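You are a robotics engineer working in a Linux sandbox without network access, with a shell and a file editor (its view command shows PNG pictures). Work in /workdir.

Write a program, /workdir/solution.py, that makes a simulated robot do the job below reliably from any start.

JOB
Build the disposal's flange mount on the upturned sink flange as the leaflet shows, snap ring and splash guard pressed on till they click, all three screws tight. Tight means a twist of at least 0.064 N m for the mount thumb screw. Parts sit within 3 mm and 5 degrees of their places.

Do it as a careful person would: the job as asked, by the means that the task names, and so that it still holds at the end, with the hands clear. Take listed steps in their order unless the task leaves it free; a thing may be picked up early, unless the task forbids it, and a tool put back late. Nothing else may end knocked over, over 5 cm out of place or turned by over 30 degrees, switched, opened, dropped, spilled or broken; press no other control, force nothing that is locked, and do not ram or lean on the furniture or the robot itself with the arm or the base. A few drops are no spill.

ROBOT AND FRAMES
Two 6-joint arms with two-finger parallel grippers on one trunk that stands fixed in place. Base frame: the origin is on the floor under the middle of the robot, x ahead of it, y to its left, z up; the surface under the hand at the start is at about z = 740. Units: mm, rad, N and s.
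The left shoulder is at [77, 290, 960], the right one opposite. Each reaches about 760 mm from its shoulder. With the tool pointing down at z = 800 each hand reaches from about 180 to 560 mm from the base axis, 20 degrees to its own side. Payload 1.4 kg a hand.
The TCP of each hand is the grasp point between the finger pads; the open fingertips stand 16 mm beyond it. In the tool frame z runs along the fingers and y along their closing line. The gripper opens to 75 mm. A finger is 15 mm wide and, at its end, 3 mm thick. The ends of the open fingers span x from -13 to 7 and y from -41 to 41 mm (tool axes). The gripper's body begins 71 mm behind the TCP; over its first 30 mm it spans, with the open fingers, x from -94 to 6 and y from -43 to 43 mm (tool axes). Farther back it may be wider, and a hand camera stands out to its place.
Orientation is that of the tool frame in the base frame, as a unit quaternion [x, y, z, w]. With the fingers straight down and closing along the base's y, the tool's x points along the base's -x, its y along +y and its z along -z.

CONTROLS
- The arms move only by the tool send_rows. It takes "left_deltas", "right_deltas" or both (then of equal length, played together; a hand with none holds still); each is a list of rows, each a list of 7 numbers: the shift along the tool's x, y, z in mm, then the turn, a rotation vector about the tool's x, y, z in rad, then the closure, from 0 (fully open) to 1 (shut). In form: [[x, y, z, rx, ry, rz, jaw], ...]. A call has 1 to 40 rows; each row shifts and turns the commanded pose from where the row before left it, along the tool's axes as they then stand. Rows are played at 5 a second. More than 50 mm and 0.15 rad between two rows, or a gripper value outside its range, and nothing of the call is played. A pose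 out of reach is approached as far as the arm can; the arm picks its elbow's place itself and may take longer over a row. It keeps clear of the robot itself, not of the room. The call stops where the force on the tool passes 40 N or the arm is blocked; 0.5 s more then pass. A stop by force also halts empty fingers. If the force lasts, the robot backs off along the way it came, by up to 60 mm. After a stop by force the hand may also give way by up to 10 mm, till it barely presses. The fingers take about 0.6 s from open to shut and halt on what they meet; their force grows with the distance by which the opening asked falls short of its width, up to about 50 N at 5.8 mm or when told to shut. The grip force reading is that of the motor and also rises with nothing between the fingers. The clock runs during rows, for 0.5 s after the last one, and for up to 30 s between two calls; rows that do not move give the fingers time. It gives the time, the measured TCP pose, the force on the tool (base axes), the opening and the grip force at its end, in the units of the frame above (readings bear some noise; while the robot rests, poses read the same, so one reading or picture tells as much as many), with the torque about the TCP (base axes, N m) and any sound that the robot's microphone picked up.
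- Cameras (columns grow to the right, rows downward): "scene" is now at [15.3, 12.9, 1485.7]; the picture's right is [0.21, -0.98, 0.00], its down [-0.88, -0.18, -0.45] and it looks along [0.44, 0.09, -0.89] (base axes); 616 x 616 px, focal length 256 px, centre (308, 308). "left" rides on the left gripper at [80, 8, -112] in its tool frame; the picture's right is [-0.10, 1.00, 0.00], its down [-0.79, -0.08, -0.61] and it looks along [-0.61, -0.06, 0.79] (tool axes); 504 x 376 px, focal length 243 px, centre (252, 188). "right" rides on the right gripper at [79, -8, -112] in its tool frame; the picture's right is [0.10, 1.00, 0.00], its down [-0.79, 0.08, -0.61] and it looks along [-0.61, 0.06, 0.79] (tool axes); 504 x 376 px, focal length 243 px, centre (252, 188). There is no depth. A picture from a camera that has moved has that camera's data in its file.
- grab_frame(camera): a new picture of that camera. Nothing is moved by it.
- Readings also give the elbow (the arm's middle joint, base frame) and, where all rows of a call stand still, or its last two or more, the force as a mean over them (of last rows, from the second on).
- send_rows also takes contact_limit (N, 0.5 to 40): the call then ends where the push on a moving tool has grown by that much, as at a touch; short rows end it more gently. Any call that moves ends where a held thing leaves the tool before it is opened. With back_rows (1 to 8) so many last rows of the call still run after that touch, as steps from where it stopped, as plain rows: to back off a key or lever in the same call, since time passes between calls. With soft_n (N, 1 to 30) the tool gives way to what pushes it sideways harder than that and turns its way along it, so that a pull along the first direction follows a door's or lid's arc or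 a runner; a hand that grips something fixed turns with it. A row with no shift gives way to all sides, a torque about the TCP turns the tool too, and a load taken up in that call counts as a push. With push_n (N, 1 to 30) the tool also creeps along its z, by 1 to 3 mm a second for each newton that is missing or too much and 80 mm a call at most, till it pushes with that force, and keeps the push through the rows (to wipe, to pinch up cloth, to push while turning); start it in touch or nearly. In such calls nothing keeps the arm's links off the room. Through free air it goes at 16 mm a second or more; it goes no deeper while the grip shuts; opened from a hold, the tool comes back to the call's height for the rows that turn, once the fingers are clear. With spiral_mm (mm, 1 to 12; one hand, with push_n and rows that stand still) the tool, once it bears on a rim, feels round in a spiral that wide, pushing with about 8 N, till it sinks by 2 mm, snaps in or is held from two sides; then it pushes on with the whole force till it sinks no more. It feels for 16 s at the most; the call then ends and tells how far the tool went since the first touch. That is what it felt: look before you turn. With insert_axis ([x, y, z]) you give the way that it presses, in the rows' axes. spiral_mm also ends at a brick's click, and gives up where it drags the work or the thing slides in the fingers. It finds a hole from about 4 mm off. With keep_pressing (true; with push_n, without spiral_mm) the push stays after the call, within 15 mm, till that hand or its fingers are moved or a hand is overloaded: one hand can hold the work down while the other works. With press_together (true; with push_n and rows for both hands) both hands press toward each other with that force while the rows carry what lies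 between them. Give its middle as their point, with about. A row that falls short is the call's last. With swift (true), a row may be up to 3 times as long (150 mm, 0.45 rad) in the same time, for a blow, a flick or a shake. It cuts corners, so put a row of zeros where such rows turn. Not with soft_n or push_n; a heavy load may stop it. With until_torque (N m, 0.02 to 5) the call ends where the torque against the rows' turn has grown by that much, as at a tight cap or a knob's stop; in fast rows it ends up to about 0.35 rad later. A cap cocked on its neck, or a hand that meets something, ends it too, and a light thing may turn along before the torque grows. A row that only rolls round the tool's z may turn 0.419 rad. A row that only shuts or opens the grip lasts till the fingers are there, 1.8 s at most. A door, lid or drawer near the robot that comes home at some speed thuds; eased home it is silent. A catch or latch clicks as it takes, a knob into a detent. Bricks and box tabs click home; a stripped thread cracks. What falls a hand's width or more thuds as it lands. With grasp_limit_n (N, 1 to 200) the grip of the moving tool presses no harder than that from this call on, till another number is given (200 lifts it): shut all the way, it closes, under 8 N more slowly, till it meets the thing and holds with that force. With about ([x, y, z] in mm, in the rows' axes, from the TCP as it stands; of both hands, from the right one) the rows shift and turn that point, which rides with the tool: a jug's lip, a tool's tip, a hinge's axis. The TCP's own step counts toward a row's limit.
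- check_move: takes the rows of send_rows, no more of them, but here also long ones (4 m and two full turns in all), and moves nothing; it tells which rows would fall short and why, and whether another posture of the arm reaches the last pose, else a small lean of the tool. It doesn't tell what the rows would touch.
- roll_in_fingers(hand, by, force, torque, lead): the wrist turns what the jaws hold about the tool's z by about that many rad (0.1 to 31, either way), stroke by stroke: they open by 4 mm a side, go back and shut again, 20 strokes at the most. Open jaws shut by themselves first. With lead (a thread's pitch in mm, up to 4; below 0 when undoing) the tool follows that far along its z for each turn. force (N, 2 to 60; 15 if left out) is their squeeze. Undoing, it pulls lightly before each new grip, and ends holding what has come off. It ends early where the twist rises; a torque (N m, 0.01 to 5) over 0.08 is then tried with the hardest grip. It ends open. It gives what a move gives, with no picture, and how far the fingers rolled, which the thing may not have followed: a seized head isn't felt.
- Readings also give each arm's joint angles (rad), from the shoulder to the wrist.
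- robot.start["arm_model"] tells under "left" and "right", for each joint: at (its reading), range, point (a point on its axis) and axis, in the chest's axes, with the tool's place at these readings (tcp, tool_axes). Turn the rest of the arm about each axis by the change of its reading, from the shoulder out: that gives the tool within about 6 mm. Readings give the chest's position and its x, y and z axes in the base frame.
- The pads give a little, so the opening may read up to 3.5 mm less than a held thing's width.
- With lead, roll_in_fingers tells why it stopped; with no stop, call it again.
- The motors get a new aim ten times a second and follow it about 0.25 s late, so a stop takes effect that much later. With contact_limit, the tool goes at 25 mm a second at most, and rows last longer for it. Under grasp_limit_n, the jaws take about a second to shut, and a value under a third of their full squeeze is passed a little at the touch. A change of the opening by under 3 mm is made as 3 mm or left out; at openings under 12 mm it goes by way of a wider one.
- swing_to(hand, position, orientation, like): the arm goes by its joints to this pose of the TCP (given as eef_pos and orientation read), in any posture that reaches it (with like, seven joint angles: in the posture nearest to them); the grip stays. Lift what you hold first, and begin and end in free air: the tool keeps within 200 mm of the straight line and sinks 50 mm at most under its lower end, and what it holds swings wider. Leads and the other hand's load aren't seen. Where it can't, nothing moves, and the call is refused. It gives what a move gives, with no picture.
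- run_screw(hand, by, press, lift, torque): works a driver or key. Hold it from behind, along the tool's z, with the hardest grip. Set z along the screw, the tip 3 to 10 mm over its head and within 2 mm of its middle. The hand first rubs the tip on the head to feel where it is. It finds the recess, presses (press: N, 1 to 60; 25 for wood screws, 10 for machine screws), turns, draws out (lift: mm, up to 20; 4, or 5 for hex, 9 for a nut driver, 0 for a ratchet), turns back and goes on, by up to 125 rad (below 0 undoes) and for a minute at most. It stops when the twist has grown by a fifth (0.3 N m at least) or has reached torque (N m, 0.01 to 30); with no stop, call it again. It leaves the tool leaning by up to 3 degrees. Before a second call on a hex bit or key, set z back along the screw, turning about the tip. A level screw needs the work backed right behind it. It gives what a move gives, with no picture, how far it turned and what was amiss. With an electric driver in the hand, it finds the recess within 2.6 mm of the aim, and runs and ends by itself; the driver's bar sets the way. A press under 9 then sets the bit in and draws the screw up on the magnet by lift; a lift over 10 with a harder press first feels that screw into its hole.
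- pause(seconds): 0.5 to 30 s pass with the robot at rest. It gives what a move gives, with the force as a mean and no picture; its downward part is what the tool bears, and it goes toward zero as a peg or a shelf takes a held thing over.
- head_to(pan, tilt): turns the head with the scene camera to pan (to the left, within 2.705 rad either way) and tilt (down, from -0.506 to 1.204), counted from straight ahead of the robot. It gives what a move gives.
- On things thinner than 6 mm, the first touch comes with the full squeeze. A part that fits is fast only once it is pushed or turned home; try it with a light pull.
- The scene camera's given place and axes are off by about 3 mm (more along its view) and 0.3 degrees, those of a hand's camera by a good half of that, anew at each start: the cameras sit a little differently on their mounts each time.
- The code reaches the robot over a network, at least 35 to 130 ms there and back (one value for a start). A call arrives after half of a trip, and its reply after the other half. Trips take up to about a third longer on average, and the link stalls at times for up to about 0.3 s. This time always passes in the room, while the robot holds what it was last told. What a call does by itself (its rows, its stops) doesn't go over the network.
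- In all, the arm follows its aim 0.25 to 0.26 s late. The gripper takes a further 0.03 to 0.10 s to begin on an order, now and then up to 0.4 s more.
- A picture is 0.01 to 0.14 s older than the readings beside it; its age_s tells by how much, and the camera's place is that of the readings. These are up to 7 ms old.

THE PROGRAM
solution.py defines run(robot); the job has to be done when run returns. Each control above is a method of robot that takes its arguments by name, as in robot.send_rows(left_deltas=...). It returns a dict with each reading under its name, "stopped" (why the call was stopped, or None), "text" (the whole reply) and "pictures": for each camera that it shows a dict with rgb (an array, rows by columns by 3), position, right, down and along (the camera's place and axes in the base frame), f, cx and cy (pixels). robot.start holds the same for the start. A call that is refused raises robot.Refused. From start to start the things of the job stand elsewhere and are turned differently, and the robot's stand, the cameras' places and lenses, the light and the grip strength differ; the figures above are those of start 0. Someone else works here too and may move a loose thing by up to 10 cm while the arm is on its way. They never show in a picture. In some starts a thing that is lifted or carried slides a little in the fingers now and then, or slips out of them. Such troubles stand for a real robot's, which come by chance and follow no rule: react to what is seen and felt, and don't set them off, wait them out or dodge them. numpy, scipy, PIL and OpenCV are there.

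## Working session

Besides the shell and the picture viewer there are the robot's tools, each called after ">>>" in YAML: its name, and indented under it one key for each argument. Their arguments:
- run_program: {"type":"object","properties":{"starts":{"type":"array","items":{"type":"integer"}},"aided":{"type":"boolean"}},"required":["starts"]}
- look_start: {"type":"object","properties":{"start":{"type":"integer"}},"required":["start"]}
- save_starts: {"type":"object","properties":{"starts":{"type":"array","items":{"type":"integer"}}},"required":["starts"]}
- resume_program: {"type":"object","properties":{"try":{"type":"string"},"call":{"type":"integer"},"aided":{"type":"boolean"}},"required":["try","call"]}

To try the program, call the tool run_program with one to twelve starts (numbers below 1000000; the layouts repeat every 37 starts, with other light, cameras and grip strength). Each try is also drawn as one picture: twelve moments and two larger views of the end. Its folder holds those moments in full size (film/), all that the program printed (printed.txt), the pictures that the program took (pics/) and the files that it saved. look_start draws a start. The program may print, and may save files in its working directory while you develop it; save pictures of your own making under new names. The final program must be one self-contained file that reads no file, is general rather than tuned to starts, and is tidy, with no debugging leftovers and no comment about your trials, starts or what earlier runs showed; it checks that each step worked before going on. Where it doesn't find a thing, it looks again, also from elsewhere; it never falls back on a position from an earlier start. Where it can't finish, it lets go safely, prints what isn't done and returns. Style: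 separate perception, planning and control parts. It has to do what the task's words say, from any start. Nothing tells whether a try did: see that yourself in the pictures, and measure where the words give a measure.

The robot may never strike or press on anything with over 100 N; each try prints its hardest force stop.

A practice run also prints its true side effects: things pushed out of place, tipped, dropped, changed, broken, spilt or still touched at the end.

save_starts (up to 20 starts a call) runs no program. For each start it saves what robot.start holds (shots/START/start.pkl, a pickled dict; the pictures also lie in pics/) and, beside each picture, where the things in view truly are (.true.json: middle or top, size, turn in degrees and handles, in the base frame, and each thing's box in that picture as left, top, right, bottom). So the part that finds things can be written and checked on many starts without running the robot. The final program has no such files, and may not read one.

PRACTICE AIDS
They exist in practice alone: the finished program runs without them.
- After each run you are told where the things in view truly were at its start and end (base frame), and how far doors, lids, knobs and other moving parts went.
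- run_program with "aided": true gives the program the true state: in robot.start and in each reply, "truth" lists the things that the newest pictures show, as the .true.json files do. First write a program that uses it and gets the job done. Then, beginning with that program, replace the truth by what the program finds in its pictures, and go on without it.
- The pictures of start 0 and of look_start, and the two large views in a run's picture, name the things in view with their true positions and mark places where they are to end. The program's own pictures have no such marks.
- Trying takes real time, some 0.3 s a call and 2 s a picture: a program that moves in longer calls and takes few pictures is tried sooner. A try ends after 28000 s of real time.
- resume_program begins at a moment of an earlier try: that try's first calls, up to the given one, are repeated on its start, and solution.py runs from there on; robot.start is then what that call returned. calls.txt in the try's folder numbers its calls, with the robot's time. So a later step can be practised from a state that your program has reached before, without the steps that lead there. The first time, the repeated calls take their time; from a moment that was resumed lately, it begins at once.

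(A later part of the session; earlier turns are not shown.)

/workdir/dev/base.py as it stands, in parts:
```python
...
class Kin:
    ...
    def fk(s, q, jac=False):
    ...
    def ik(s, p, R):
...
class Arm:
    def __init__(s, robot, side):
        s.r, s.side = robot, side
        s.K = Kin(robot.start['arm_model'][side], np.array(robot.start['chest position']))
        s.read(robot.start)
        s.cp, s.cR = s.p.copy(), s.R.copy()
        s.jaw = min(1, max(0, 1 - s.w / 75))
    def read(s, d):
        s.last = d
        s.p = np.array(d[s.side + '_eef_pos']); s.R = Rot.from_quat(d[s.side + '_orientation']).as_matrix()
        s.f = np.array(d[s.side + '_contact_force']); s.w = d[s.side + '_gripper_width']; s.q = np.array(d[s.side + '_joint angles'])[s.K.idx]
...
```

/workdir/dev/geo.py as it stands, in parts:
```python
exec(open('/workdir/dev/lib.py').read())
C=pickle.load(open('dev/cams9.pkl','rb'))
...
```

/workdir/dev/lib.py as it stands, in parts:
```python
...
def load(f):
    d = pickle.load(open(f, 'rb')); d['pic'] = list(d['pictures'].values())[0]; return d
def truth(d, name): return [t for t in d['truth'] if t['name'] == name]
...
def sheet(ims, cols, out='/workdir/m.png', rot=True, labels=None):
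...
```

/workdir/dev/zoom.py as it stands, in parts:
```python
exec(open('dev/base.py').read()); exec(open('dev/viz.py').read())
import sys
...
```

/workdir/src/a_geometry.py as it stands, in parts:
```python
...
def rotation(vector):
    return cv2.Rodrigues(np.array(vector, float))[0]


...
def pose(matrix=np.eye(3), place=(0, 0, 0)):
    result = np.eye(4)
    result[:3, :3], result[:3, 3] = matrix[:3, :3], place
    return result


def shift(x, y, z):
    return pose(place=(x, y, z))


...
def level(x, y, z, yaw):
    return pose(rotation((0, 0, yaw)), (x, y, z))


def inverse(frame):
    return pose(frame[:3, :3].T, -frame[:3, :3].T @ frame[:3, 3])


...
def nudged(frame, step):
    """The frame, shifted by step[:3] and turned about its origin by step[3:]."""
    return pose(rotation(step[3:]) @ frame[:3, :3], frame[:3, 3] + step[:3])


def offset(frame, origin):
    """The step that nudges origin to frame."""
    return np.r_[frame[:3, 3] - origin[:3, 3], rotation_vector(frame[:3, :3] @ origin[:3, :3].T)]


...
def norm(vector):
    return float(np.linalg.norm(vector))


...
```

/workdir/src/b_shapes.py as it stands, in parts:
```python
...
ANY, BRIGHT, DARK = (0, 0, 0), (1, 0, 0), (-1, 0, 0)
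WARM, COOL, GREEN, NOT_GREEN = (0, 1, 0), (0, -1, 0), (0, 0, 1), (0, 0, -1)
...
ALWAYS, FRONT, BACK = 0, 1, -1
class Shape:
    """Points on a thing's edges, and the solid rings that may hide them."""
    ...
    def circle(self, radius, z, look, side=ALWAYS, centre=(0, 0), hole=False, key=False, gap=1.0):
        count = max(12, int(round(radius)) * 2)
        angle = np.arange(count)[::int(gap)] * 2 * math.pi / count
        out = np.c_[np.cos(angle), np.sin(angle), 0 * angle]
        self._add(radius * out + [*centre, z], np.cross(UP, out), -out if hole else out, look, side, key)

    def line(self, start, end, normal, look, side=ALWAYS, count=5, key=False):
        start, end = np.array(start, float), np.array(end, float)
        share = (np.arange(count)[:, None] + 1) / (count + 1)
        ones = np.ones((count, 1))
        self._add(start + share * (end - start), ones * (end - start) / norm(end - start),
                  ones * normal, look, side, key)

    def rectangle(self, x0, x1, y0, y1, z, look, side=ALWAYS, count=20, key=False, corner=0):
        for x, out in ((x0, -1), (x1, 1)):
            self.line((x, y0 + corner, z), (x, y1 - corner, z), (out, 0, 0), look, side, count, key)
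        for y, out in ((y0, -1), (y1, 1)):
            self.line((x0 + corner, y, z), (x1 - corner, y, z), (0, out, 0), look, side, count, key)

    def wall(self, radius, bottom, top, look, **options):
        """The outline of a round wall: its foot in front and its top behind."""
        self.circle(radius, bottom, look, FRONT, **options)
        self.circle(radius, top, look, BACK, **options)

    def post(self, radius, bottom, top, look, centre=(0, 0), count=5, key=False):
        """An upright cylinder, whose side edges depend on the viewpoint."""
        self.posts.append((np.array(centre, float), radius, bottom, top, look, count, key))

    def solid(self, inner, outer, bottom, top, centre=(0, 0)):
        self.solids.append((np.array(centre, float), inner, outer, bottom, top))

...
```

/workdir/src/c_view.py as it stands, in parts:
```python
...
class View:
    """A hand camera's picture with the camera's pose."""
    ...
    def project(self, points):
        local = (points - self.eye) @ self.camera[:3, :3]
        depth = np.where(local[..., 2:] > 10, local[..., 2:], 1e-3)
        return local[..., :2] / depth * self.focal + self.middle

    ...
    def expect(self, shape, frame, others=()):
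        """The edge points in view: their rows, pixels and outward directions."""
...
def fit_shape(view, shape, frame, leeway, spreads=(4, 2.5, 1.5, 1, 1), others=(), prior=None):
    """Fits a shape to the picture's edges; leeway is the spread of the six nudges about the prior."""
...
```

View /workdir/m.png

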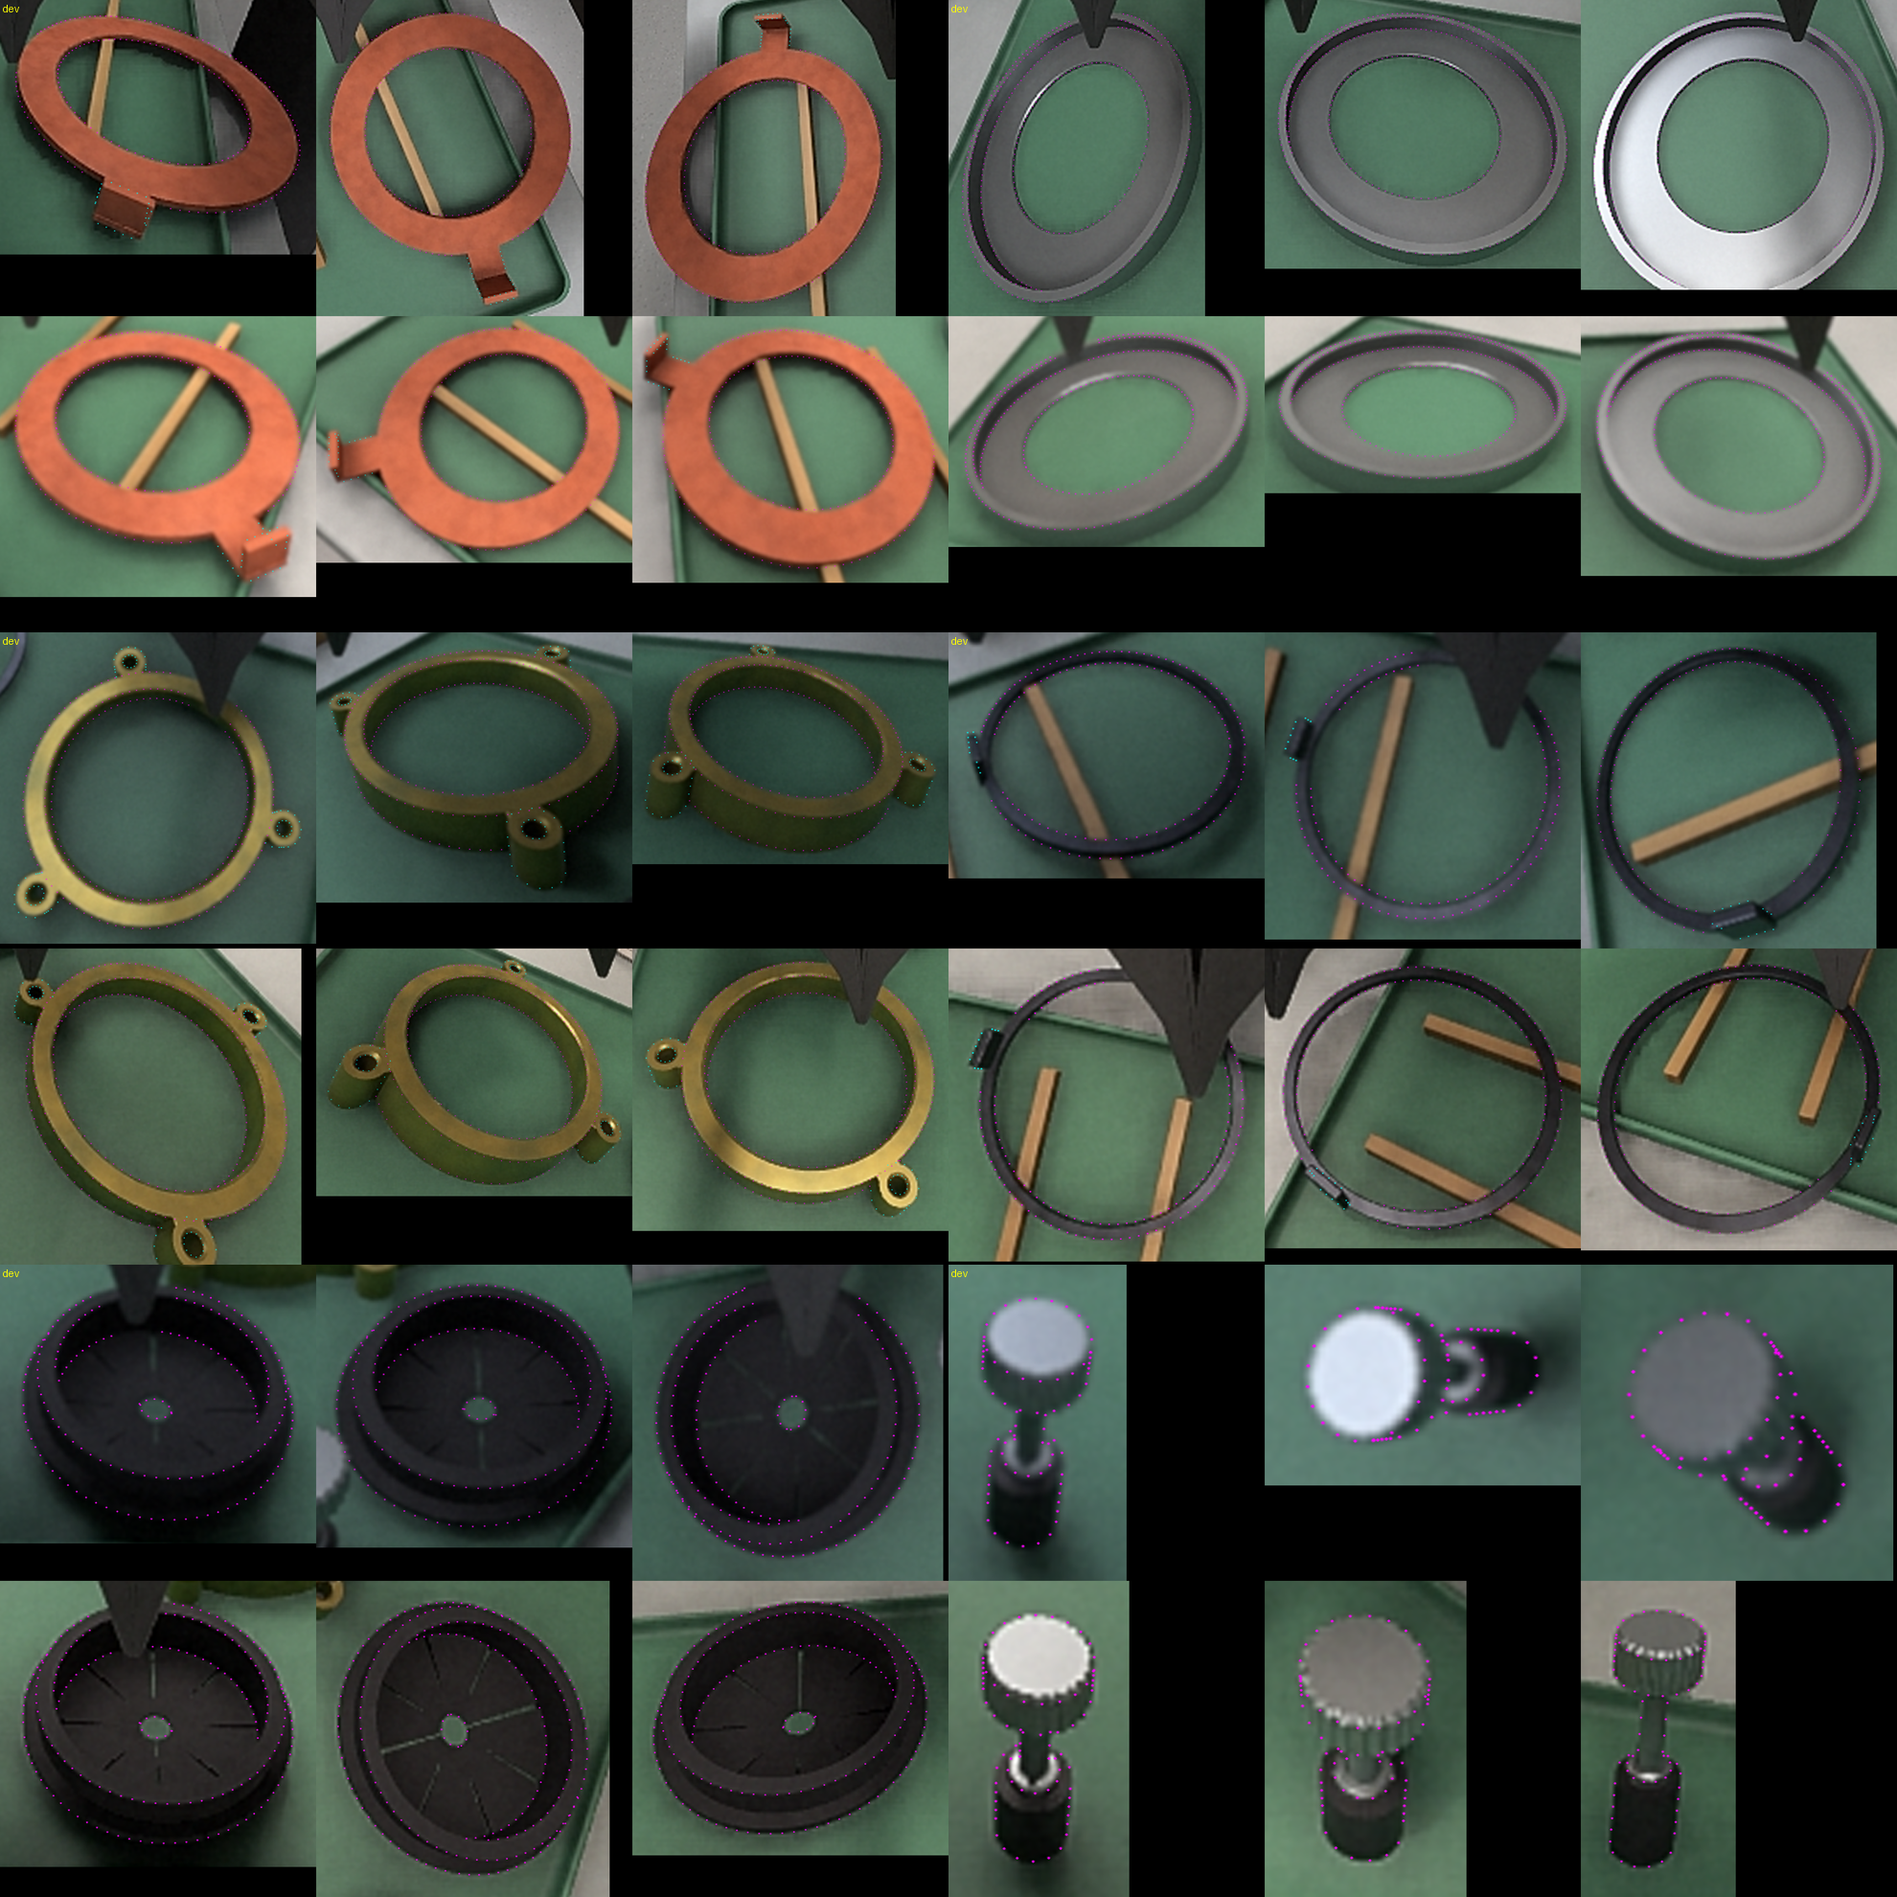

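```bash
cd /workdir; cat >> src/b_shapes.py <<'E'


NECK_RADIUS, NECK_BORE, NECK_TOP, PLATE_TOP = 42.0, 39.0, 74.0, 32.0
LUG_RING, LUG_TOP = 56.6, 16.0
LUG_ANGLES = np.array([90, 210, 330]) * DEG
SCREW_LENGTH = 50.5


def board_shape():
    shape = Shape()
    shape.rectangle(-100, 100, -100, 100, 30, WARM, BACK)
    shape.rectangle(-100, 100, -100, 100, 0, WARM, FRONT, count=10)
    shape.rectangle(-82, 82, -82, 82, PLATE_TOP, COOL, BACK)
    shape.rectangle(-82, 82, -82, 82, 30, COOL, FRONT)
    shape.circle(NECK_BORE, NECK_TOP, BRIGHT, hole=True, key=True)
    shape.solid(NECK_BORE, NECK_RADIUS, 30, NECK_TOP)
    return shape


def tray_shape():
    shape = Shape()
    shape.rectangle(-125, 125, -165, 165, 12, GREEN, BACK, corner=15)
    shape.rectangle(-125, 125, -165, 165, 0, GREEN, FRONT, corner=15)
    return shape


def tabbed_ring_shape(inner, outer, half_width, tab_inner, tab_outer, height, look):
    """A flat ring with an upright tab on its x axis."""
    shape, thickness, middle = Shape(), 2.8, (tab_inner + tab_outer) / 2
    shape.wall(outer, 0, thickness, look)
    shape.wall(inner, 0, thickness, look, hole=True)
    shape.solid(inner, outer, 0, thickness)
    for sign in (-1, 1):
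        y, out = sign * half_width, (0, sign, 0)
        shape.line((middle, y, thickness), (middle, y, height), out, look, count=4, key=True)
        if tab_inner > outer:
            shape.line((outer, y, 0), (tab_outer, y, 0), out, look, FRONT, key=True)
            shape.line((outer, y, thickness), (tab_inner, y, thickness), out, look, BACK, key=True)
    shape.line((tab_outer, -half_width, height), (tab_outer, half_width, height), (1, 0, 0), look, BACK, key=True)
    shape.line((tab_inner, -half_width, height), (tab_inner, half_width, height), (-1, 0, 0), look, BACK, key=True)
    return shape


def backup_ring_shape():
    shape = Shape()
    shape.circle(68.5, 12.5, ANY)
    shape.circle(64.8, 12.5, ANY, FRONT, hole=True)
    shape.circle(64.8, 2.5, ANY, FRONT, hole=True)
    shape.wall(42.9, 0.3, 2.5, ANY, hole=True)
    shape.solid(42.9, 68.5, 0, 2.5)
    shape.solid(64.8, 68.5, 0, 12.5)
    return shape


def mounting_ring_shape():
    shape = Shape()
    shape.wall(50.6, 0, 14, WARM)
    shape.wall(42.5, 0, 14, WARM, hole=True)
    shape.circle(50.6, 14, BRIGHT, FRONT)
    shape.solid(42.5, 50.6, 0, 14)
    for angle in LUG_ANGLES:
        centre = LUG_RING * np.array([math.cos(angle), math.sin(angle)])
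        shape.wall(7.1, 0, LUG_TOP, WARM, centre=centre, key=True)
        shape.circle(3.2, LUG_TOP - 0.5, BRIGHT, centre=centre, hole=True, key=True)
        shape.post(7.1, 0, LUG_TOP, WARM, centre, count=3, key=True)
        shape.solid(3.6, 7.1, 0, LUG_TOP, centre)
    return shape


def guard_shape():
    shape = Shape()
    shape.wall(42.5, 8, 11.2, DARK)
    shape.circle(38.2, 21, DARK, BACK)
    shape.circle(38.2, 21, BRIGHT, FRONT)
    shape.circle(33, 21, BRIGHT, FRONT, hole=True)
    shape.circle(33, 3.5, DARK, FRONT, hole=True)
    shape.wall(5.4, 0, 3.5, DARK, hole=True, key=True)
    shape.solid(33, 38.2, 0, 21)
    shape.solid(33, 42.5, 8, 11.2)
    return shape


def screw_shape(sleeve=False):
    shape = Shape()
    shape.circle(9.7, SCREW_LENGTH, NOT_GREEN if sleeve else ANY, key=True)
    shape.circle(9.7, 42, ANY, FRONT)
    shape.post(9.7, 42, SCREW_LENGTH, ANY, count=3)
    shape.post(2.8, 17, 42, ANY, count=7)
    shape.circle(5, 17, ANY)
    shape.solid(-1, 9.7, 42, SCREW_LENGTH)
    shape.solid(-1, 2.8, 0, SCREW_LENGTH)
    shape.solid(-1, 5, 15, 17)
    if sleeve:
        shape.post(7.3, -3, 15, DARK)
        shape.wall(7.3, -3, 15, DARK)
    else:
        shape.post(2.8, 0, 15, ANY, count=6)
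        shape.circle(2.5, 0, ANY, FRONT)
    return shape


BOARD, TRAY = board_shape(), tray_shape()
GASKET = tabbed_ring_shape(42.0, 60.1, 8.1, 72.6, 75.8, 16, WARM)
SNAP_RING = tabbed_ring_shape(42.55, 47, 7.2, 45, 48.3, 14.5, DARK)
BACKUP_RING, MOUNTING_RING, GUARD = backup_ring_shape(), mounting_ring_shape(), guard_shape()
SCREW, SCREW_IN_SLEEVE = screw_shape(), screw_shape(sleeve=True)
E
cat > dev/cal.py <<'E'
exec(open('/workdir/dev/lib.py').read())
import importlib.util
B={}; exec(open('dev/base.py').read(),B)
C9=pickle.load(open('dev/cams9.pkl','rb')); C1=pickle.load(open('dev/cams1.pkl','rb'))
obs={}
for st in (7,17):
  S=pickle.load(open('runs/009_start%d/start.pkl'%st,'rb'))
  Ks={s:B['Kin'](S['arm_model'][s],np.array(S['chest position'])) for s in ('left','right')}
  for f in [f for f in list(C1)+list(C9) if 'start%d/'%st in f]:
    d=load(f); cam=pose(*(C1[f][:2] if f in C1 else C9[f])); v=View(d['pic'],cam,d['side'],d['w']); K=Ks[d['side']]
    for tn,shape,off in (('upturned sink flange',BOARD,(0,0,-37)),('mounting ring tray',TRAY,(0,0,-11)),('backup ring tray',TRAY,(0,0,-6)),('mounting ring',MOUNTING_RING,(0,-6.5,-8)),('backup ring',BACKUP_RING,(0,0,-6))):
        T=truth(d,tn)
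        if not T or (f in C1)!=(shape is BOARD): continue
        fr=level(*T[0]['centre'],T[0]['yaw']*DEG)@shift(*off)
        if len(v.expect(shape,fr)[0])<len(shape.rows)*(.2 if shape in(TRAY,BOARD) else .4) or norm(v.eye-fr[:3,3])>450: continue
        r=max((fit_shape(v,shape,nudged(fr,np.r_[dx,dy,0,0,0,0]),[10,10,6,.03,.03,.05],(6,4,2.5,1.5,1,1),prior=fr) for dx,dy in ((0,0),(-3,-9))),key=lambda f:f.support)
        if r.support<.6: continue
        R0,t0=B['Rot'].from_matrix(np.c_[d['pic']['right'],d['pic']['down'],d['pic']['along']]).as_matrix(),d['pic']['position']
        obs.setdefault((st,d['side']),[]).append(dict(f=f,name=tn,q=K.ik(d['p'],d['R']),qc=K.ik(d['cp'],d['cR']),oc=inverse(cam)@r.frame,H=r.information,true=fr,mount=inverse(pose(d['R'],d['p']))@pose(R0,t0),sup=r.support))
pickle.dump(obs,open('dev/obs.pkl','wb'))
for k,o in obs.items(): print(k,len(o),{n:sum(x['name']==n for x in o) for n in set(x['name'] for x in o)})
E
python3 dev/cal.py
cat > dev/cal2.py <<'E'
exec(open('/workdir/dev/lib.py').read())
from scipy.optimize import least_squares
B={}; exec(open('dev/base.py').read(),B)
obs=pickle.load(open('dev/obs.pkl','rb'))
for (st,side),O in obs.items():
  S=pickle.load(open('runs/009_start%d/start.pkl'%st,'rb')); K=B['Kin'](S['arm_model'][side],np.array(S['chest position']))
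  names=sorted(set(o['name'] for o in O))
  for o in O:
    p0,R0,J,P,A=K.fk(o['q'],True)
    com=[(P[1]+P[2])/2,(P[2]+P[3])/2,P[3],P[4],p0+R0@[-35,0,-100]]; ms=[1.3,1.0,.4,.4,.8]; first=[1,2,3,4,5]
    o['tau']=np.array([sum(A[i]@np.cross(cc-P[i],[0,0,-9.81e-3*m]) for cc,m,ff in zip(com,ms,first) if ff>=i) for i in range(6)])
    Sg=np.linalg.inv(o['H']+np.eye(6)*1e-4)*2+np.diag(np.array([.7,.7,.7,.003,.003,.003])**2); o['L']=np.linalg.cholesky(np.linalg.inv(Sg)).T
  print(st,side,'tau',np.mean([o['tau'] for o in O],0),np.std([o['tau'] for o in O],0))
  for mode in ('off','off+comp','off+comp+gain','off+comp+base','off+comp+free'):
    sig=np.r_[np.ones(6)*50,2,2,2,3,3,3,np.ones(6)*(30 if 'comp' in mode else 1e-3),np.ones(6)*3,np.ones(6)*(30 if 'gain' in mode else 1e-3),np.ones(6)*(10 if 'base' in mode else 1e-3),np.tile([30,30,30] if 'free' in mode else [.4,.4,5],len(names))]
    def res(x,raw=False):
        out=[]
        for o in O:
            q=o['q']+(x[:6]+x[12:18]*o['tau']+x[18:24]*np.tanh((o['qc']-o['q'])/.004)+x[24:30]*o['q'])/1000
            p,R=K.fk(q); T=pose(rotation(x[33:36]/1000),x[30:33])@pose(R,p)@nudged(o['mount'],np.r_[x[6:9],x[9:12]/1000])@o['oc']
            e=x[36+3*names.index(o['name']):][:3]
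            r=offset(T,nudged(o['true'],np.r_[e[:2],0,0,0,e[2]/1000])); out.append(r*[1,1,1,1000,1000,1000] if raw else o['L']@r)
        return np.array(out) if raw else np.r_[np.ravel(out),x/sig]
    r=least_squares(res,np.zeros(len(sig)),loss='soft_l1',x_scale=sig,max_nfev=12); x=r.x
    print(' ',mode,'cost %.0f'%r.cost,'off',x[:6].round(0),'cam',x[6:12].round(1),'comp',x[12:18].round(1),'bl',x[18:24].round(1),'\n      ',x[24:].round(1),'mad',1.48*np.median(np.abs(res(x,True)),0))
E
time python3 dev/cal2.py
```

```text
(7, 'left') 71 {'backup ring tray': 18, 'backup ring': 23, 'upturned sink flange': 30}
(7, 'right') 81 {'mounting ring': 25, 'mounting ring tray': 27, 'upturned sink flange': 29}
(17, 'left') 75 {'backup ring tray': 24, 'backup ring': 21, 'upturned sink flange': 30}
(17, 'right') 81 {'mounting ring': 22, 'mounting ring tray': 29, 'upturned sink flange': 30}
7 left tau [ 0.    6.86  4.97  0.23 -0.01  0.  ] [0.   2.46 0.69 0.34 0.14 0.02]
  off cost 245 off [  7.   3.   8. -10.  27.  16.] cam [-0.1 -0.2 -2.5  1.6 -2.5  0. ] comp [ 0.  0.  0.  0. -0.  0.] bl [-3.6 -1.6 -0.9 -0.  -0.  -0.6] 
       [-0.  -0.   0.  -0.   0.   0.   0.   0.  -0.   0.  -0.  -0.  -0.5  0.5  0.  -0.3 -0.2  5.   0.1 -1.8  4. ] mad [0.88 0.91 1.49 8.17 5.96 3.58]
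  off+comp cost 223 off [ 7. -7.  5. -8. 28. 17.] cam [-0.2 -0.3 -0.8  1.4 -1.5  0. ] comp [0.  0.6 0.4 9.1 8.9 7.8] bl [-3.4 -0.9 -0.2 -0.2  0.  -0.7] 
       [-0.  -0.   0.  -0.   0.   0.   0.  -0.   0.   0.  -0.  -0.  -0.5  0.7 -0.1 -0.   0.   5.  -0.3 -1.3  4.2] mad [0.66 1.02 1.25 7.49 4.21 3.96]
  off+comp+gain cost 209 off [  9. -23. -13.  -6.  19.  18.] cam [-0.1 -0.2 -0.4  1.4 -0.9 -0. ] comp [-0.   3.6  0.3  8.6 27.1  4.3] bl [-2.9 -0.7 -0.3 -0.1 -0.1 -0.8] 
       [ -4.7 -15.1   7.4   2.8   5.8   1.    0.    0.    0.   -0.   -0.    0.   -0.3   0.2  -0.1  -0.   -0.3   2.9   0.4  -1.    6.5] mad [0.63 0.95 1.45 6.82 4.18 2.87]
  off+comp+base cost 183 off [  7.  13.   3. -12.  27.  19.] cam [-0.3 -0.2  0.7  1.4 -0.7 -0. ] comp [-0.   0.3  0.7 12.  27.  -3.9] bl [-3.2 -0.6 -0.2 -0.  -0.5 -0.9] 
       [ -0.    0.    0.    0.   -0.    0.   11.9  -2.1   2.9  -4.5 -13.6  -2.8  -0.1   0.5  -0.    0.3  -0.2   3.6  -0.3  -0.1   2.9] mad [0.7  0.99 1.46 3.76 3.15 2.72]
  off+comp+free cost 217 off [ 10. -10.   8.  -8.  28.  17.] cam [-0.3 -0.3 -0.8  1.5 -1.5 -0. ] comp [ 0.   0.8  0.3  9.1 10.1  7.9] bl [-3.1 -0.9 -0.2 -0.3 -0.  -0.7] 
       [-0.  -0.   0.  -0.   0.   0.   0.   0.   0.   0.  -0.  -0.  -1.2 -0.4 -2.8 -0.7 -1.   2.7 -1.8 -2.   1.8] mad [0.66 0.91 1.26 7.68 4.31 4.11]
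7 right tau [ 0.    8.01  5.    0.24  0.04 -0.  ] [0.   2.32 0.54 0.31 0.17 0.02]
  off cost 464 off [-5. 13. -2. 36. 12. 27.] cam [ 3.1  0.6 -0.7  0.8 -0.7 -0.1] comp [-0. -0.  0.  0. -0.  0.] bl [-2.4 -1.1  0.6  0.7  0.5 -0.4] 
       [ -0.   -0.    0.   -0.    0.    0.    0.    0.   -0.   -0.    0.    0.   -7.9  -1.8   2.3 -10.   -1.8   2.4  -6.1   0.1   4.1] mad [ 1.11  1.    1.93  8.59 14.66  3.63]
  off+comp cost 589 off [-10.  35. -58.  43.  13.  23.] cam [ 2.5  0.7  1.4 -0.2  2.2 -0.1] comp [ 0.  -0.9  5.  10.6 -4.7  1.3] bl [-2.3 -0.4 -0.2 -1.   0.3 -0.2] 
       [-0.  -0.  -0.  -0.   0.   0.   0.   0.   0.  -0.   0.   0.  -0.  -0.3  0.4 -0.3 -0.3  1.  -0.2  0.4  1.8] mad [1.28 3.01 2.18 9.79 9.55 4.7 ]
  off+comp+gain cost 469 off [ -1.  25. -49.  53.  12.  27.] cam [ 2.7  0.7  0.6 -0.2  1.  -0.1] comp [-0.   2.1  3.5  7.6  4.  -4.6] bl [-1.8 -0.3 -0.6 -0.3  0.6 -1. ] 
       [-16.5 -28.2  -3.4  -6.    0.3   0.7   0.   -0.   -0.   -0.    0.    0.   -0.1  -0.1   1.   -0.4  -0.2   3.5   0.1   0.3  -3.1] mad [ 1.4   1.61  1.96  8.57 10.68  7.23]
  off+comp+base cost 365 off [-5. -7. -5. 35. 10. 32.] cam [ 2.3  0.2  0.1 -0.3  1.5  0. ] comp [-0.   0.7  2.7  7.6  8.2  1.4] bl [-1.8 -0.3 -0.1  0.3  0.4 -0.3] 
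       [-0.  -0.  -0.   0.  -0.   0.  11.1 -3.  -2.3 -4.7 -3.   2.9  0.1 -0.   0.2 -0.1 -0.   0.3  0.   0.1  1.5] mad [ 0.91  0.87  2.13  8.86 11.02  3.83]
  off+comp+free cost 361 off [-8. -2. -7. 39. 11. 27.] cam [ 2.8  0.5  1.3  0.   1.3 -0.1] comp [-0.   0.6  1.6 11.2 17.4 14.9] bl [-2.4 -0.6 -0.1  0.2  0.7 -0.8] 
       [ -0.   -0.    0.    0.    0.    0.    0.    0.    0.   -0.   -0.    0.   -8.3  -3.4  -1.1 -10.3  -3.1  -1.1  -6.7  -2.2   0.6] mad [ 0.79  1.06  1.69  7.98 12.62  3.46]
17 left tau [0.   7.61 5.21 0.43 0.01 0.  ] [0.   2.25 0.46 0.28 0.15 0.02]
  off cost 503 off [-16.   7.  -0. -53. -25.   4.] cam [ 1.3 -0.6 -4.  -1.2 -1.6  0.1] comp [-0.  0.  0. -0.  0.  0.] bl [-3.6 -1.1 -0.9  1.  -0.7  0.2] 
       [-0.   0.  -0.   0.  -0.  -0.  -0.   0.   0.   0.  -0.   0.  10.5  0.5  0.7  9.5 -0.5 12.9 14.6 -1.4  0.2] mad [ 1.05  1.14  2.58 10.75  8.14  3.49]
  off+comp cost 478 off [ -6. -43.   0. -63. -23.   4.] cam [ 1.3 -0.1 -7.4 -1.  -1.4 -0.1] comp [ -0.    2.6   9.  -12.9  25.7   7.8] bl [-4.5 -0.5  1.1  0.3 -1.1 -0.5] 
       [ 0.   0.   0.   0.  -0.  -0.  -0.   0.  -0.  -0.  -0.   0.  -0.1 -2.   0.1  0.1 -2.2  3.4  3.7  1.6 -8.9] mad [ 1.27  1.    2.72  7.84 12.2   4.71]
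  off+comp+gain cost 416 off [-14. -72.  -2. -71. -48.   5.] cam [ 1.1 -0.4 -4.6 -1.9  0.8  0. ] comp [ 0.   6.8  4.6 -2.3 41.9 24.5] bl [-4.  -0.8  0.7 -0.  -0.8  0.9] 
       [ 13.9 -20.8  10.9  11.7  15.2  -0.7  -0.    0.    0.    0.   -0.    0.    0.9   0.2   0.5   0.7  -1.1  14.5   4.8  -0.2 -10.1] mad [ 1.04  1.01  2.31  7.64 10.96  3.98]
  off+comp+base cost 258 off [ -3.  25. -20. -54. -30.  11.] cam [ 1.3  0.1 -0.3 -0.7 -0.6 -0.1] comp [ 0.   0.   2.8  3.6 23.9 16.8] bl [-3.5 -0.2  0.2 -0.5 -1.7 -0.8] 
       [ -0.   -0.    0.   -0.    0.    0.    5.9  11.7   0.6   6.1 -20.5  -1.    0.1   0.8   0.1  -0.   -0.2   4.8  -0.1  -0.4  -9. ] mad [0.91 0.82 2.9  6.18 4.85 4.31]
  off+comp+free cost 356 off [ -8.  -4. -31. -52. -25.   4.] cam [ 0.8 -0.2 -3.2 -0.9 -0.2  0. ] comp [ 0.   1.   6.3 -4.7  4.2  5.6] bl [-3.8 -1.2  0.9 -0.3 -0.7 -0.4] 
       [-0.  -0.   0.  -0.   0.  -0.  -0.   0.   0.   0.  -0.   0.  10.8 -2.2 10.8 10.9 -3.3  6.  13.  -4.3 -7.3] mad [ 0.94  1.28  2.17 10.8   6.48  4.72]
17 right tau [0.   8.58 5.08 0.3  0.02 0.  ] [0.   2.17 0.51 0.21 0.16 0.02]
  off cost 457 off [ 20.  28. -23.  70.  70.  -6.] cam [ 0.6  1.7 -2.3  0.2 -4.3 -0.3] comp [-0. -0.  0.  0. -0.  0.] bl [-4.9 -1.9  1.1 -0.  -0.1 -0.4] 
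       [ -0.   -0.    0.   -0.    0.    0.    0.    0.    0.   -0.    0.    0.  -12.   -3.5  -0.2 -12.8  -4.6  -0.6 -10.6  -0.8  -3. ] mad [1.29 0.72 2.01 6.38 6.33 2.95]
  off+comp cost 1674 off [  7.   9.  -4.  24.  55. -21.] cam [-0.1  0.1 -0.   0.1 -0.  -0.1] comp [ 0.   0.1  1.5  4.6 -0.8 -0.1] bl [-0.1 -0.2  0.   0.   0.1 -0. ] 
       [-0.  -0.  -0.   0.   0.  -0.   0.   0.   0.  -0.   0.   0.  -0.  -0.  -0.  -0.  -0.  -0.1 -0.   0.  -0.1] mad [ 5.57  7.48  3.79 34.84 36.13  3.52]
  off+comp+gain cost 379 off [ 25. -19. -75.  82.  77.  -5.] cam [ 0.7  1.9 -0.4  1.3 -5.6 -0.3] comp [  0.   13.   -6.4  18.2  -4.1 -88.2] bl [-3.3 -1.1 -0.4 -1.8 -0.3 -0.7] 
       [-20.3 -88.7  19.   11.7  -5.7   0.4   0.    0.    0.   -0.    0.    0.   -4.3  -1.3   0.8  -6.   -2.8   2.8  -2.9   0.8 -11.6] mad [1.09 0.85 1.97 6.45 6.64 4.95]
  off+comp+base cost 940 off [ 10.   2.  -2.  25.  57. -17.] cam [-0.1  0.1 -0.1  0.1 -0.1 -0.1] comp [ 0.  -0.5  6.1  4.3 -0.4 -0. ] bl [-0.1 -0.2 -0.   0.1  0.1 -0. ] 
       [-0.  -0.  -0.   0.   0.  -0.   5.9  0.5  2.6 -2.6  4.3  2.2 -0.  -0.  -0.  -0.  -0.  -0.1 -0.   0.  -0.1] mad [ 3.15  3.51  3.63 25.16 11.97  3.67]
  off+comp+free cost 520 off [21. -1. -6. 58. 70. -4.] cam [-0.4  0.4 -0.3 -0.1 -0.2 -0.1] comp [-0.  -0.1  2.3 10.2  1.1 -0. ] bl [-0.3 -0.3  0.1  0.   0.2 -0. ] 
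       [ -0.   -0.   -0.    0.    0.   -0.    0.    0.    0.   -0.    0.    0.  -16.   -5.2  -2.  -15.9  -5.4  -3.  -14.1  -3.1  -2.9] mad [1.55 1.4  3.93 9.83 7.34 3.76]
real	3m40.049s
user	3m58.150s
sys	0m0.141s
```

```bash
cd /workdir; cat > dev/cal2.py <<'E'
exec(open('/workdir/dev/lib.py').read())
B={}; exec(open('dev/base.py').read(),B)
obs=pickle.load(open('dev/obs.pkl','rb'))
def screwm(a,p,t):
    R=rotation(a*t); return pose(R,p-R@p)
for (st,side),O in obs.items():
  S=pickle.load(open('runs/009_start%d/start.pkl'%st,'rb')); K=B['Kin'](S['arm_model'][side],np.array(S['chest position']))
  names=sorted(set(o['name'] for o in O))
  for o in O:
    p0,R0,J,P,A=K.fk(o['q'],True); o['P'],o['A'],o['T']=P,A,pose(R0,p0)
    com=[(P[1]+P[2])/2,(P[2]+P[3])/2,P[3],P[4],p0+R0@[-35,0,-100]]; ms=[1.3,1.0,.4,.4,.8]; first=[1,2,3,4,5]
    o['tau']=np.array([sum(A[i]@np.cross(cc-P[i],[0,0,-9.81e-3*m]) for cc,m,ff in zip(com,ms,first) if ff>=i) for i in range(6)])
    Sg=np.linalg.inv(o['H']+np.eye(6)*1e-4)*3+np.diag(np.array([.7,.7,.7,.003,.003,.003])**2); o['L']=np.linalg.cholesky(np.linalg.inv(Sg)).T
    o['bl']=np.tanh((o['qc']-o['q'])/.004)
  print(st,side)
  for mode in ('off+comp','off+comp+base','off+comp+basT','off+comp+link','off+comp+base+gain','off+comp+base+link+gain'):
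    sig=np.r_[np.ones(6)*50,2,2,2,3,3,3,np.array([0.01,3,3,20,20,20])*(1 if 'comp' in mode else 1e-3),np.ones(6)*3,np.ones(6)*(30 if 'gain' in mode else 1e-3),np.ones(3)*(10 if 'bas' in mode else 1e-3),np.ones(3)*(15 if 'base' in mode else 1e-3),np.ones(4)*(5 if 'link' in mode else 1e-3),np.tile([.4,.4,5],len(names))]
    x=np.zeros(len(sig))
    for it in range(8):
        H=np.diag(1/sig**2); b=-x/sig**2; raw=[]; cost=0
        for o in O:
            dq=(x[:6]+x[12:18]*o['tau']+x[18:24]*o['bl']+x[24:30]*o['q'])/1000; P,A=o['P'],o['A']
            E=pose(np.eye(3),x[30:33])@screwm(x[33:36]/1000,P[0],1)
            for i in range(6): E=E@screwm(A[i],P[i],dq[i])
            lk=np.array([(P[2]-P[1])/264,(P[3]-P[2])/252,(P[4]-P[3])/norm(P[4]-P[3]),o['T'][:3,2]])
            cam=shift(*(x[36:40]@lk))@E@o['T']@nudged(o['mount'],np.r_[x[6:9],x[9:12]/1000]); T=cam@o['oc']; p=T[:3,3]
            k=40+3*names.index(o['name']); e=x[k:k+3]
            r=offset(T,nudged(o['true'],np.r_[e[:2],0,0,0,e[2]/1000])); raw.append(r*[1,1,1,1000,1000,1000])
            J=np.zeros((6,len(x))); Jq=np.vstack([np.cross(A,p-P).T,A.T])/1000; Rt=o['T'][:3,:3]
            J[:,:6]=Jq; J[:,12:18]=Jq*o['tau']; J[:,18:24]=Jq*o['bl']; J[:,24:30]=Jq*o['q']
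            J[:3,6:9]=Rt; J[:3,9:12]=np.cross(Rt.T,p-cam[:3,3]).T/1000; J[3:,9:12]=Rt/1000
            J[:3,30:33]=np.eye(3); J[:3,33:36]=np.cross(np.eye(3),p-P[0]).T/1000; J[3:,33:36]=np.eye(3)/1000; J[:3,36:40]=lk.T
            J[0,k]=J[1,k+1]=-1; J[5,k+2]=-1e-3
            r=o['L']@r; J=o['L']@J; w=1/(1+r@r/20) if it>1 else 1; H+=w*J.T@J; b-=w*J.T@r; cost+=20*np.log(1+r@r/20)
        x+=np.linalg.solve(H,b)
    print(' ',mode,'cost %.0f'%(cost+((x/sig)**2).sum()),'off',x[:6].round(0),'cam',x[6:12].round(1),'comp',x[13:17].round(1),'bl',x[18:24].round(1),'\n      gain',x[24:30].round(0),'base',x[30:36].round(1),'link',x[36:40].round(1),'mad',1.48*np.median(np.abs(raw),0))
E
time python3 dev/cal2.py
```

```text
7 left
  off+comp cost 563 off [ 6. -8.  7. -8. 28. 16.] cam [-0.3 -0.4 -1.   1.3 -1.6  0.1] comp [0.8 0.  8.9 6.5] bl [-3.5 -1.1 -0.4 -0.4 -0.1 -0.8] 
      gain [-0. -0.  0. -0.  0.  0.] base [ 0.  0.  0.  0. -0. -0.] link [ 0. -0. -0. -0.] mad [0.7  1.08 1.5  7.43 4.07 3.98]
  off+comp+base cost 465 off [  9.  13.   4. -12.  27.  19.] cam [-0.3 -0.3  0.4  1.4 -1.1  0. ] comp [ 0.3  0.5 10.9 22.6] bl [-3.2 -0.7 -0.3 -0.1 -0.6 -1.3] 
      gain [-0. -0.  0. -0. -0.  0.] base [  0.4   1.8   2.5  -3.6 -13.4  -0.8] link [ 0. -0. -0.  0.] mad [0.78 0.91 1.6  3.56 3.28 2.59]
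  off+comp+basT cost 533 off [ 10.  -9.  12. -14.  28.  17.] cam [-0.2 -0.5 -0.1  1.1 -1.7 -0. ] comp [ 0.8  0.7  9.7 15.4] bl [-3.1 -0.7 -0.3 -0.2 -0.1 -0.9] 
      gain [-0. -0.  0. -0.  0.  0.] base [ 2.   1.1  2.7  0.  -0.  -0. ] link [ 0. -0. -0. -0.] mad [0.78 1.   1.55 6.45 5.19 1.76]
  off+comp+link cost 519 off [  7.  11.  -3. -11.  28.  16.] cam [-0.1 -0.3  0.3  1.  -0.8 -0. ] comp [ 0.1  0.3  4.5 23.3] bl [-3.1 -0.9 -0.4  0.1 -0.2 -0.8] 
      gain [-0. -0.  0.  0. -0.  0.] base [ 0.  0.  0.  0. -0. -0.] link [ 1.2 -0.1 -5.5  1.9] mad [0.84 0.86 1.6  6.7  5.57 3.8 ]
  off+comp+base+gain cost 447 off [ 11.   1. -19.  -3.  30.  19.] cam [-0.3 -0.2  0.4  1.4 -1.3 -0.1] comp [ 2.7  0.8  7.  19.2] bl [-3.1 -0.7 -0.4 -0.1 -0.8 -1.4] 
      gain [ -4. -12.   6.  -0.  -2.   1.] base [ -0.6   2.4   1.1  -3.3 -12.6  -1. ] link [ 0. -0. -0.  0.] mad [0.89 0.91 1.59 3.37 3.45 2.24]
  off+comp+base+link+gain cost 440 off [ 11.  14. -11.  -8.  35.  18.] cam [-0.3 -0.2  0.2  1.3 -1.2 -0.1] comp [ 1.8  0.2  5.1 18.6] bl [-3.  -0.8 -0.4  0.  -0.7 -1.3] 
      gain [ -3. -12.   2.   0.  -5.   1.] base [ -0.6   2.4   0.4  -3.5 -12.4  -1. ] link [ 0.7  0.5 -3.7  1.4] mad [0.91 0.89 1.7  3.79 4.01 2.38]
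7 right
  off+comp cost 1277 off [ -8.  29. -40.  46.  13.  24.] cam [3.  1.  1.9 0.7 0.8 0.5] comp [-0.6  2.  11.9 -6.1] bl [-3.1 -0.7 -0.4 -1.  -0.4 -0.3] 
      gain [-0. -0.  0. -0.  0. -0.] base [ 0.  0.  0. -0. -0. -0.] link [ 0.  0. -0.  0.] mad [ 1.08  1.51  2.53  8.34 10.46  3.58]
  off+comp+base cost 826 off [ -2.  11. -10.  42.   9.  29.] cam [ 3.2 -0.3  1.3 -2.1  0.2  0.4] comp [ 0.2  0.7 10.5 20.7] bl [-2.5 -0.4  0.5  0.5  0.8 -0.5] 
      gain [-0. -0.  0.  0. -0. -0.] base [  7.9   1.   -0.2  -5.2 -10.3  -0.1] link [ 0. -0. -0.  0.] mad [ 0.8   0.88  2.21  8.64 11.    3.1 ]
  off+comp+basT cost 924 off [ -0.   1. -12.  34.  12.  28.] cam [ 3.2  0.2  1.5 -1.   0.1 -0.2] comp [ 0.7  3.  10.4 19.5] bl [-2.2 -0.6  0.1  0.6  1.  -0. ] 
      gain [-0. -0.  0.  0.  0.  0.] base [ 9.6  0.4  2.4 -0.  -0.  -0. ] link [ 0. -0. -0.  0.] mad [ 0.79  1.05  2.16  7.67 13.74  3.95]
  off+comp+link cost 1152 off [ -9.  42. -50.  40.  12.  25.] cam [ 3.5  0.5  1.1 -0.1  1.7  0.2] comp [-0.7  3.5  2.9 28.9] bl [-2.5 -1.1 -0.9 -1.3  0.  -0.6] 
      gain [-0. -0. -0. -0. -0.  0.] base [ 0.  0.  0. -0. -0. -0.] link [ 4.   2.5 -9.5  7.1] mad [ 1.4   1.54  2.52  7.97 12.39  3.56]
  off+comp+base+gain cost 802 off [ -0. -11. -36.  46.  10.  29.] cam [ 3.3 -0.3  2.1 -2.3  0.3  0.3] comp [ 3.8  0.2 11.7 23.3] bl [-2.4 -0.5  0.4  0.4  0.9 -0.6] 
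      gain [ -1. -15.  10.   5.  -1.  -0.] base [  7.3   0.3  -0.9  -5.1 -10.4  -0. ] link [ 0. -0. -0.  0.] mad [ 0.84  0.89  2.7   8.48 10.18  3.29]
  off+comp+base+link+gain cost 781 off [ -1.  14. -27.  44.  19.  29.] cam [ 3.1 -0.3  0.5 -2.2  0.6  0.3] comp [ 2.1 -1.2  6.8 19.6] bl [-2.2 -0.6  0.  -0.1  0.9 -0.4] 
      gain [ -0. -12.   5.   4.  -6.  -0.] base [ 7.6  0.4 -4.  -4.5 -9.8 -0. ] link [ 1.3 -0.2 -6.3  3. ] mad [ 0.89  0.76  2.13  8.55 10.02  3.46]
17 left
  off+comp cost 1297 off [ -7. -47.   9. -59. -25.   5.] cam [ 1.1 -0.4 -5.7 -1.8 -1.7  0. ] comp [ 2.9  6.4 -7.9 26.3] bl [-3.6 -0.6  0.6 -0.4 -1.3  0.5] 
      gain [ 0. -0.  0.  0. -0. -0.] base [-0.  0. -0.  0. -0.  0.] link [ 0. -0. -0. -0.] mad [ 1.23  1.2   2.47  8.64 13.48  4.83]
  off+comp+base cost 652 off [ -1.  32. -21. -53. -30.  11.] cam [ 1.6  0.2 -0.2 -0.6 -1.5 -0.1] comp [-0.1  2.1  4.7 24.3] bl [-3.3 -0.   0.2 -0.4 -1.7 -0.7] 
      gain [-0. -0.  0. -0. -0.  0.] base [-12.8   6.7   3.9   4.2 -22.2   0.1] link [ 0. -0. -0. -0.] mad [0.94 0.89 2.71 6.42 5.22 4.38]
  off+comp+basT cost 890 off [ -0.   3. -29. -61. -25.   5.] cam [ 1.2 -0.3 -1.4 -1.  -1.  -0.7] comp [ 0.8  6.9 -2.4 11. ] bl [-3.1 -1.   1.   0.  -0.7  0.1] 
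      gain [-0. -0.  0.  0. -0. -0.] base [-10.5   6.6   5.9   0.   -0.    0. ] link [ 0. -0. -0. -0.] mad [ 1.04  1.28  2.3   9.05 10.66  5.72]
  off+comp+link cost 1216 off [ -6.   7. -13. -60. -24.   6.] cam [ 1.3  0.  -0.7 -1.2 -1.9  0.4] comp [ 0.6  3.8 -6.3 31.1] bl [-3.3 -0.8  1.3  0.2 -1.3 -0. ] 
      gain [ 0. -0.  0.  0. -0. -0.] base [-0.  0. -0.  0. -0.  0.] link [-1.3 -7.  -3.7 -4.2] mad [ 1.32  1.1   2.5   9.7  13.41  4.6 ]
  off+comp+base+gain cost 637 off [  1.  17. -45. -46. -30.  12.] cam [ 1.6  0.2 -0.  -0.7 -1.5 -0.1] comp [ 3.   1.7  3.6 26.1] bl [-3.2  0.  -0.2 -0.5 -1.7 -0.8] 
      gain [ -4. -16.   8.   2.  -0.   0.] base [-14.2   7.6   2.8   4.4 -21.9  -0.1] link [ 0. -0. -0. -0.] mad [0.81 0.81 2.59 6.34 5.63 4.37]
  off+comp+base+link+gain cost 626 off [  1.  32. -21. -39. -17.  11.] cam [ 1.6  0.1  0.2 -0.9 -2.  -0.1] comp [ 1.7  0.4 -3.3 17.9] bl [-3.  -0.  -0.1 -0.5 -1.6 -0.8] 
      gain [ -4. -18.  -3.  -5.  -8.   0.] base [-14.5   7.7  -0.9   3.9 -22.3  -0.1] link [ 3.   1.  -4.5  1.4] mad [0.84 0.72 2.24 6.36 5.71 4.17]
17 right
  off+comp cost 1676 off [ 18.  70. -72.  90.  70.  -8.] cam [ 0.6  2.   0.1  0.4 -4.3 -0.4] comp [-1.3 -1.4 16.4 -8.3] bl [-7.1 -2.6 -0.7 -2.5  1.   0. ] 
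      gain [-0. -0.  0. -0.  0.  0.] base [ 0.  0.  0. -0. -0.  0.] link [ 0.  0. -0.  0.] mad [1.79 2.34 2.38 7.47 6.09 4.5 ]
  off+comp+base cost 651 off [ 21.  28. -19.  75.  65.  -3.] cam [ 0.3  1.  -2.3 -1.1 -4.5 -0.2] comp [-0.1 -0.4 10.8  5.1] bl [-4.5 -0.6  0.3 -0.8 -1.5 -0.6] 
      gain [-0. -0.  0.  0.  0. -0.] base [ 13.6   3.2  -2.2  -6.8 -11.3   1.9] link [ 0. -0. -0. -0.] mad [0.92 1.02 2.06 5.84 5.48 3.02]
  off+comp+basT cost 815 off [ 24.  10. -11.  68.  69.  -3.] cam [ 0.5  1.4 -1.9  0.1 -5.1 -1.5] comp [ 0.7  0.2 11.3  7.8] bl [-4.3 -1.7 -0.1 -0.6 -1.1 -0.5] 
      gain [-0. -0.  0.  0.  0.  0.] base [15.5  2.4 -0.  -0.  -0.   0. ] link [ 0. -0. -0. -0.] mad [1.06 1.   2.11 5.11 7.35 2.61]
  off+comp+link cost 1470 off [ 17.  72. -66.  74.  68.  -9.] cam [ 1.   1.8  0.9  1.1 -3.9 -0.4] comp [-1.2  0.9  5.8 15.4] bl [-5.8 -2.6 -1.5 -1.6  0.6 -0.4] 
      gain [-0. -0. -0.  0. -0. -0.] base [ 0.  0.  0. -0. -0.  0.] link [ 6.7  4.3 -9.7  5.4] mad [1.46 2.07 1.93 6.33 8.34 3.55]
  off+comp+base+gain cost 612 off [ 22.  11. -58.  78.  59.  -3.] cam [ 0.5  1.  -2.  -0.8 -4.4 -0. ] comp [ 3.1  0.2 11.8 12.6] bl [-4.1 -0.6  0.  -1.  -1.5 -0.5] 
      gain [ -4. -12.  13.   7.   3.  -0.] base [ 12.1   2.2  -2.9  -7.1 -10.8   2. ] link [-0. -0. -0. -0.] mad [0.93 0.97 2.01 5.62 5.52 3.42]
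  off+comp+base+link+gain cost 581 off [ 22.  42. -48.  73.  67.  -4.] cam [ 0.3  1.1 -0.2 -0.5 -4.2 -0.1] comp [ 0.6 -0.5  3.6  6.2] bl [-4.  -0.8 -0.3 -1.3 -1.5 -0.6] 
      gain [-3. -6.  6.  7. -2. -0.] base [ 12.7   2.4  -6.4  -6.6 -10.    2. ] link [ 1.7  0.6 -7.6 -1. ] mad [0.87 0.9  1.82 4.63 5.59 2.97]
real	0m8.576s
user	0m8.573s
sys	0m0.084s
```

```bash
cd /workdir; ls runs/007_start7 | grep jaw; python3 - <<'E'
exec(open('/workdir/dev/lib.py').read())
ims=[];lab=[]
for st,side in ((7,'left'),(17,'right')):
  for f in sorted(glob.glob('runs/007_start%d/jaw_%s*.pkl'%(st,side)))[::2]:
    d=load(f); p=d['pic']; R=np.c_[p['right'],p['down'],p['along']]; v=View(p,inverse(pose(d['R'],d['p']))@pose(R,p['position']),side,d['w'])
    im=cv2.resize((255*(p['rgb']/255)**.6).astype(np.uint8),None,fx=4,fy=4,interpolation=cv2.INTER_CUBIC)
    for s in (-1,1):
      for X,c in (((7,0,16),(255,0,0)),((-13,0,16),(0,0,255)),((0,0,16),(255,255,0)),((0,0,0),(0,255,0)),((7,0,0),(255,0,255))):
        u=v.project(np.array([X],float)+[0,s*d['w']/2,0])[0]*4; cv2.circle(im,(int(u[0]),int(u[1])),3,c,-1)
    ims.append(im[130*4:250*4,140*4:365*4]); lab.append('%s %.1f'%(f[-20:],d['w']))
sheet(ims,2,labels=lab)
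E
```

```text
jaw_left000.pkl
jaw_left025.pkl
jaw_left050.pkl
jaw_left075.pkl
jaw_left100.pkl
jaw_right000.pkl
jaw_right025.pkl
jaw_right050.pkl
jaw_right075.pkl
jaw_right100.pkl
```

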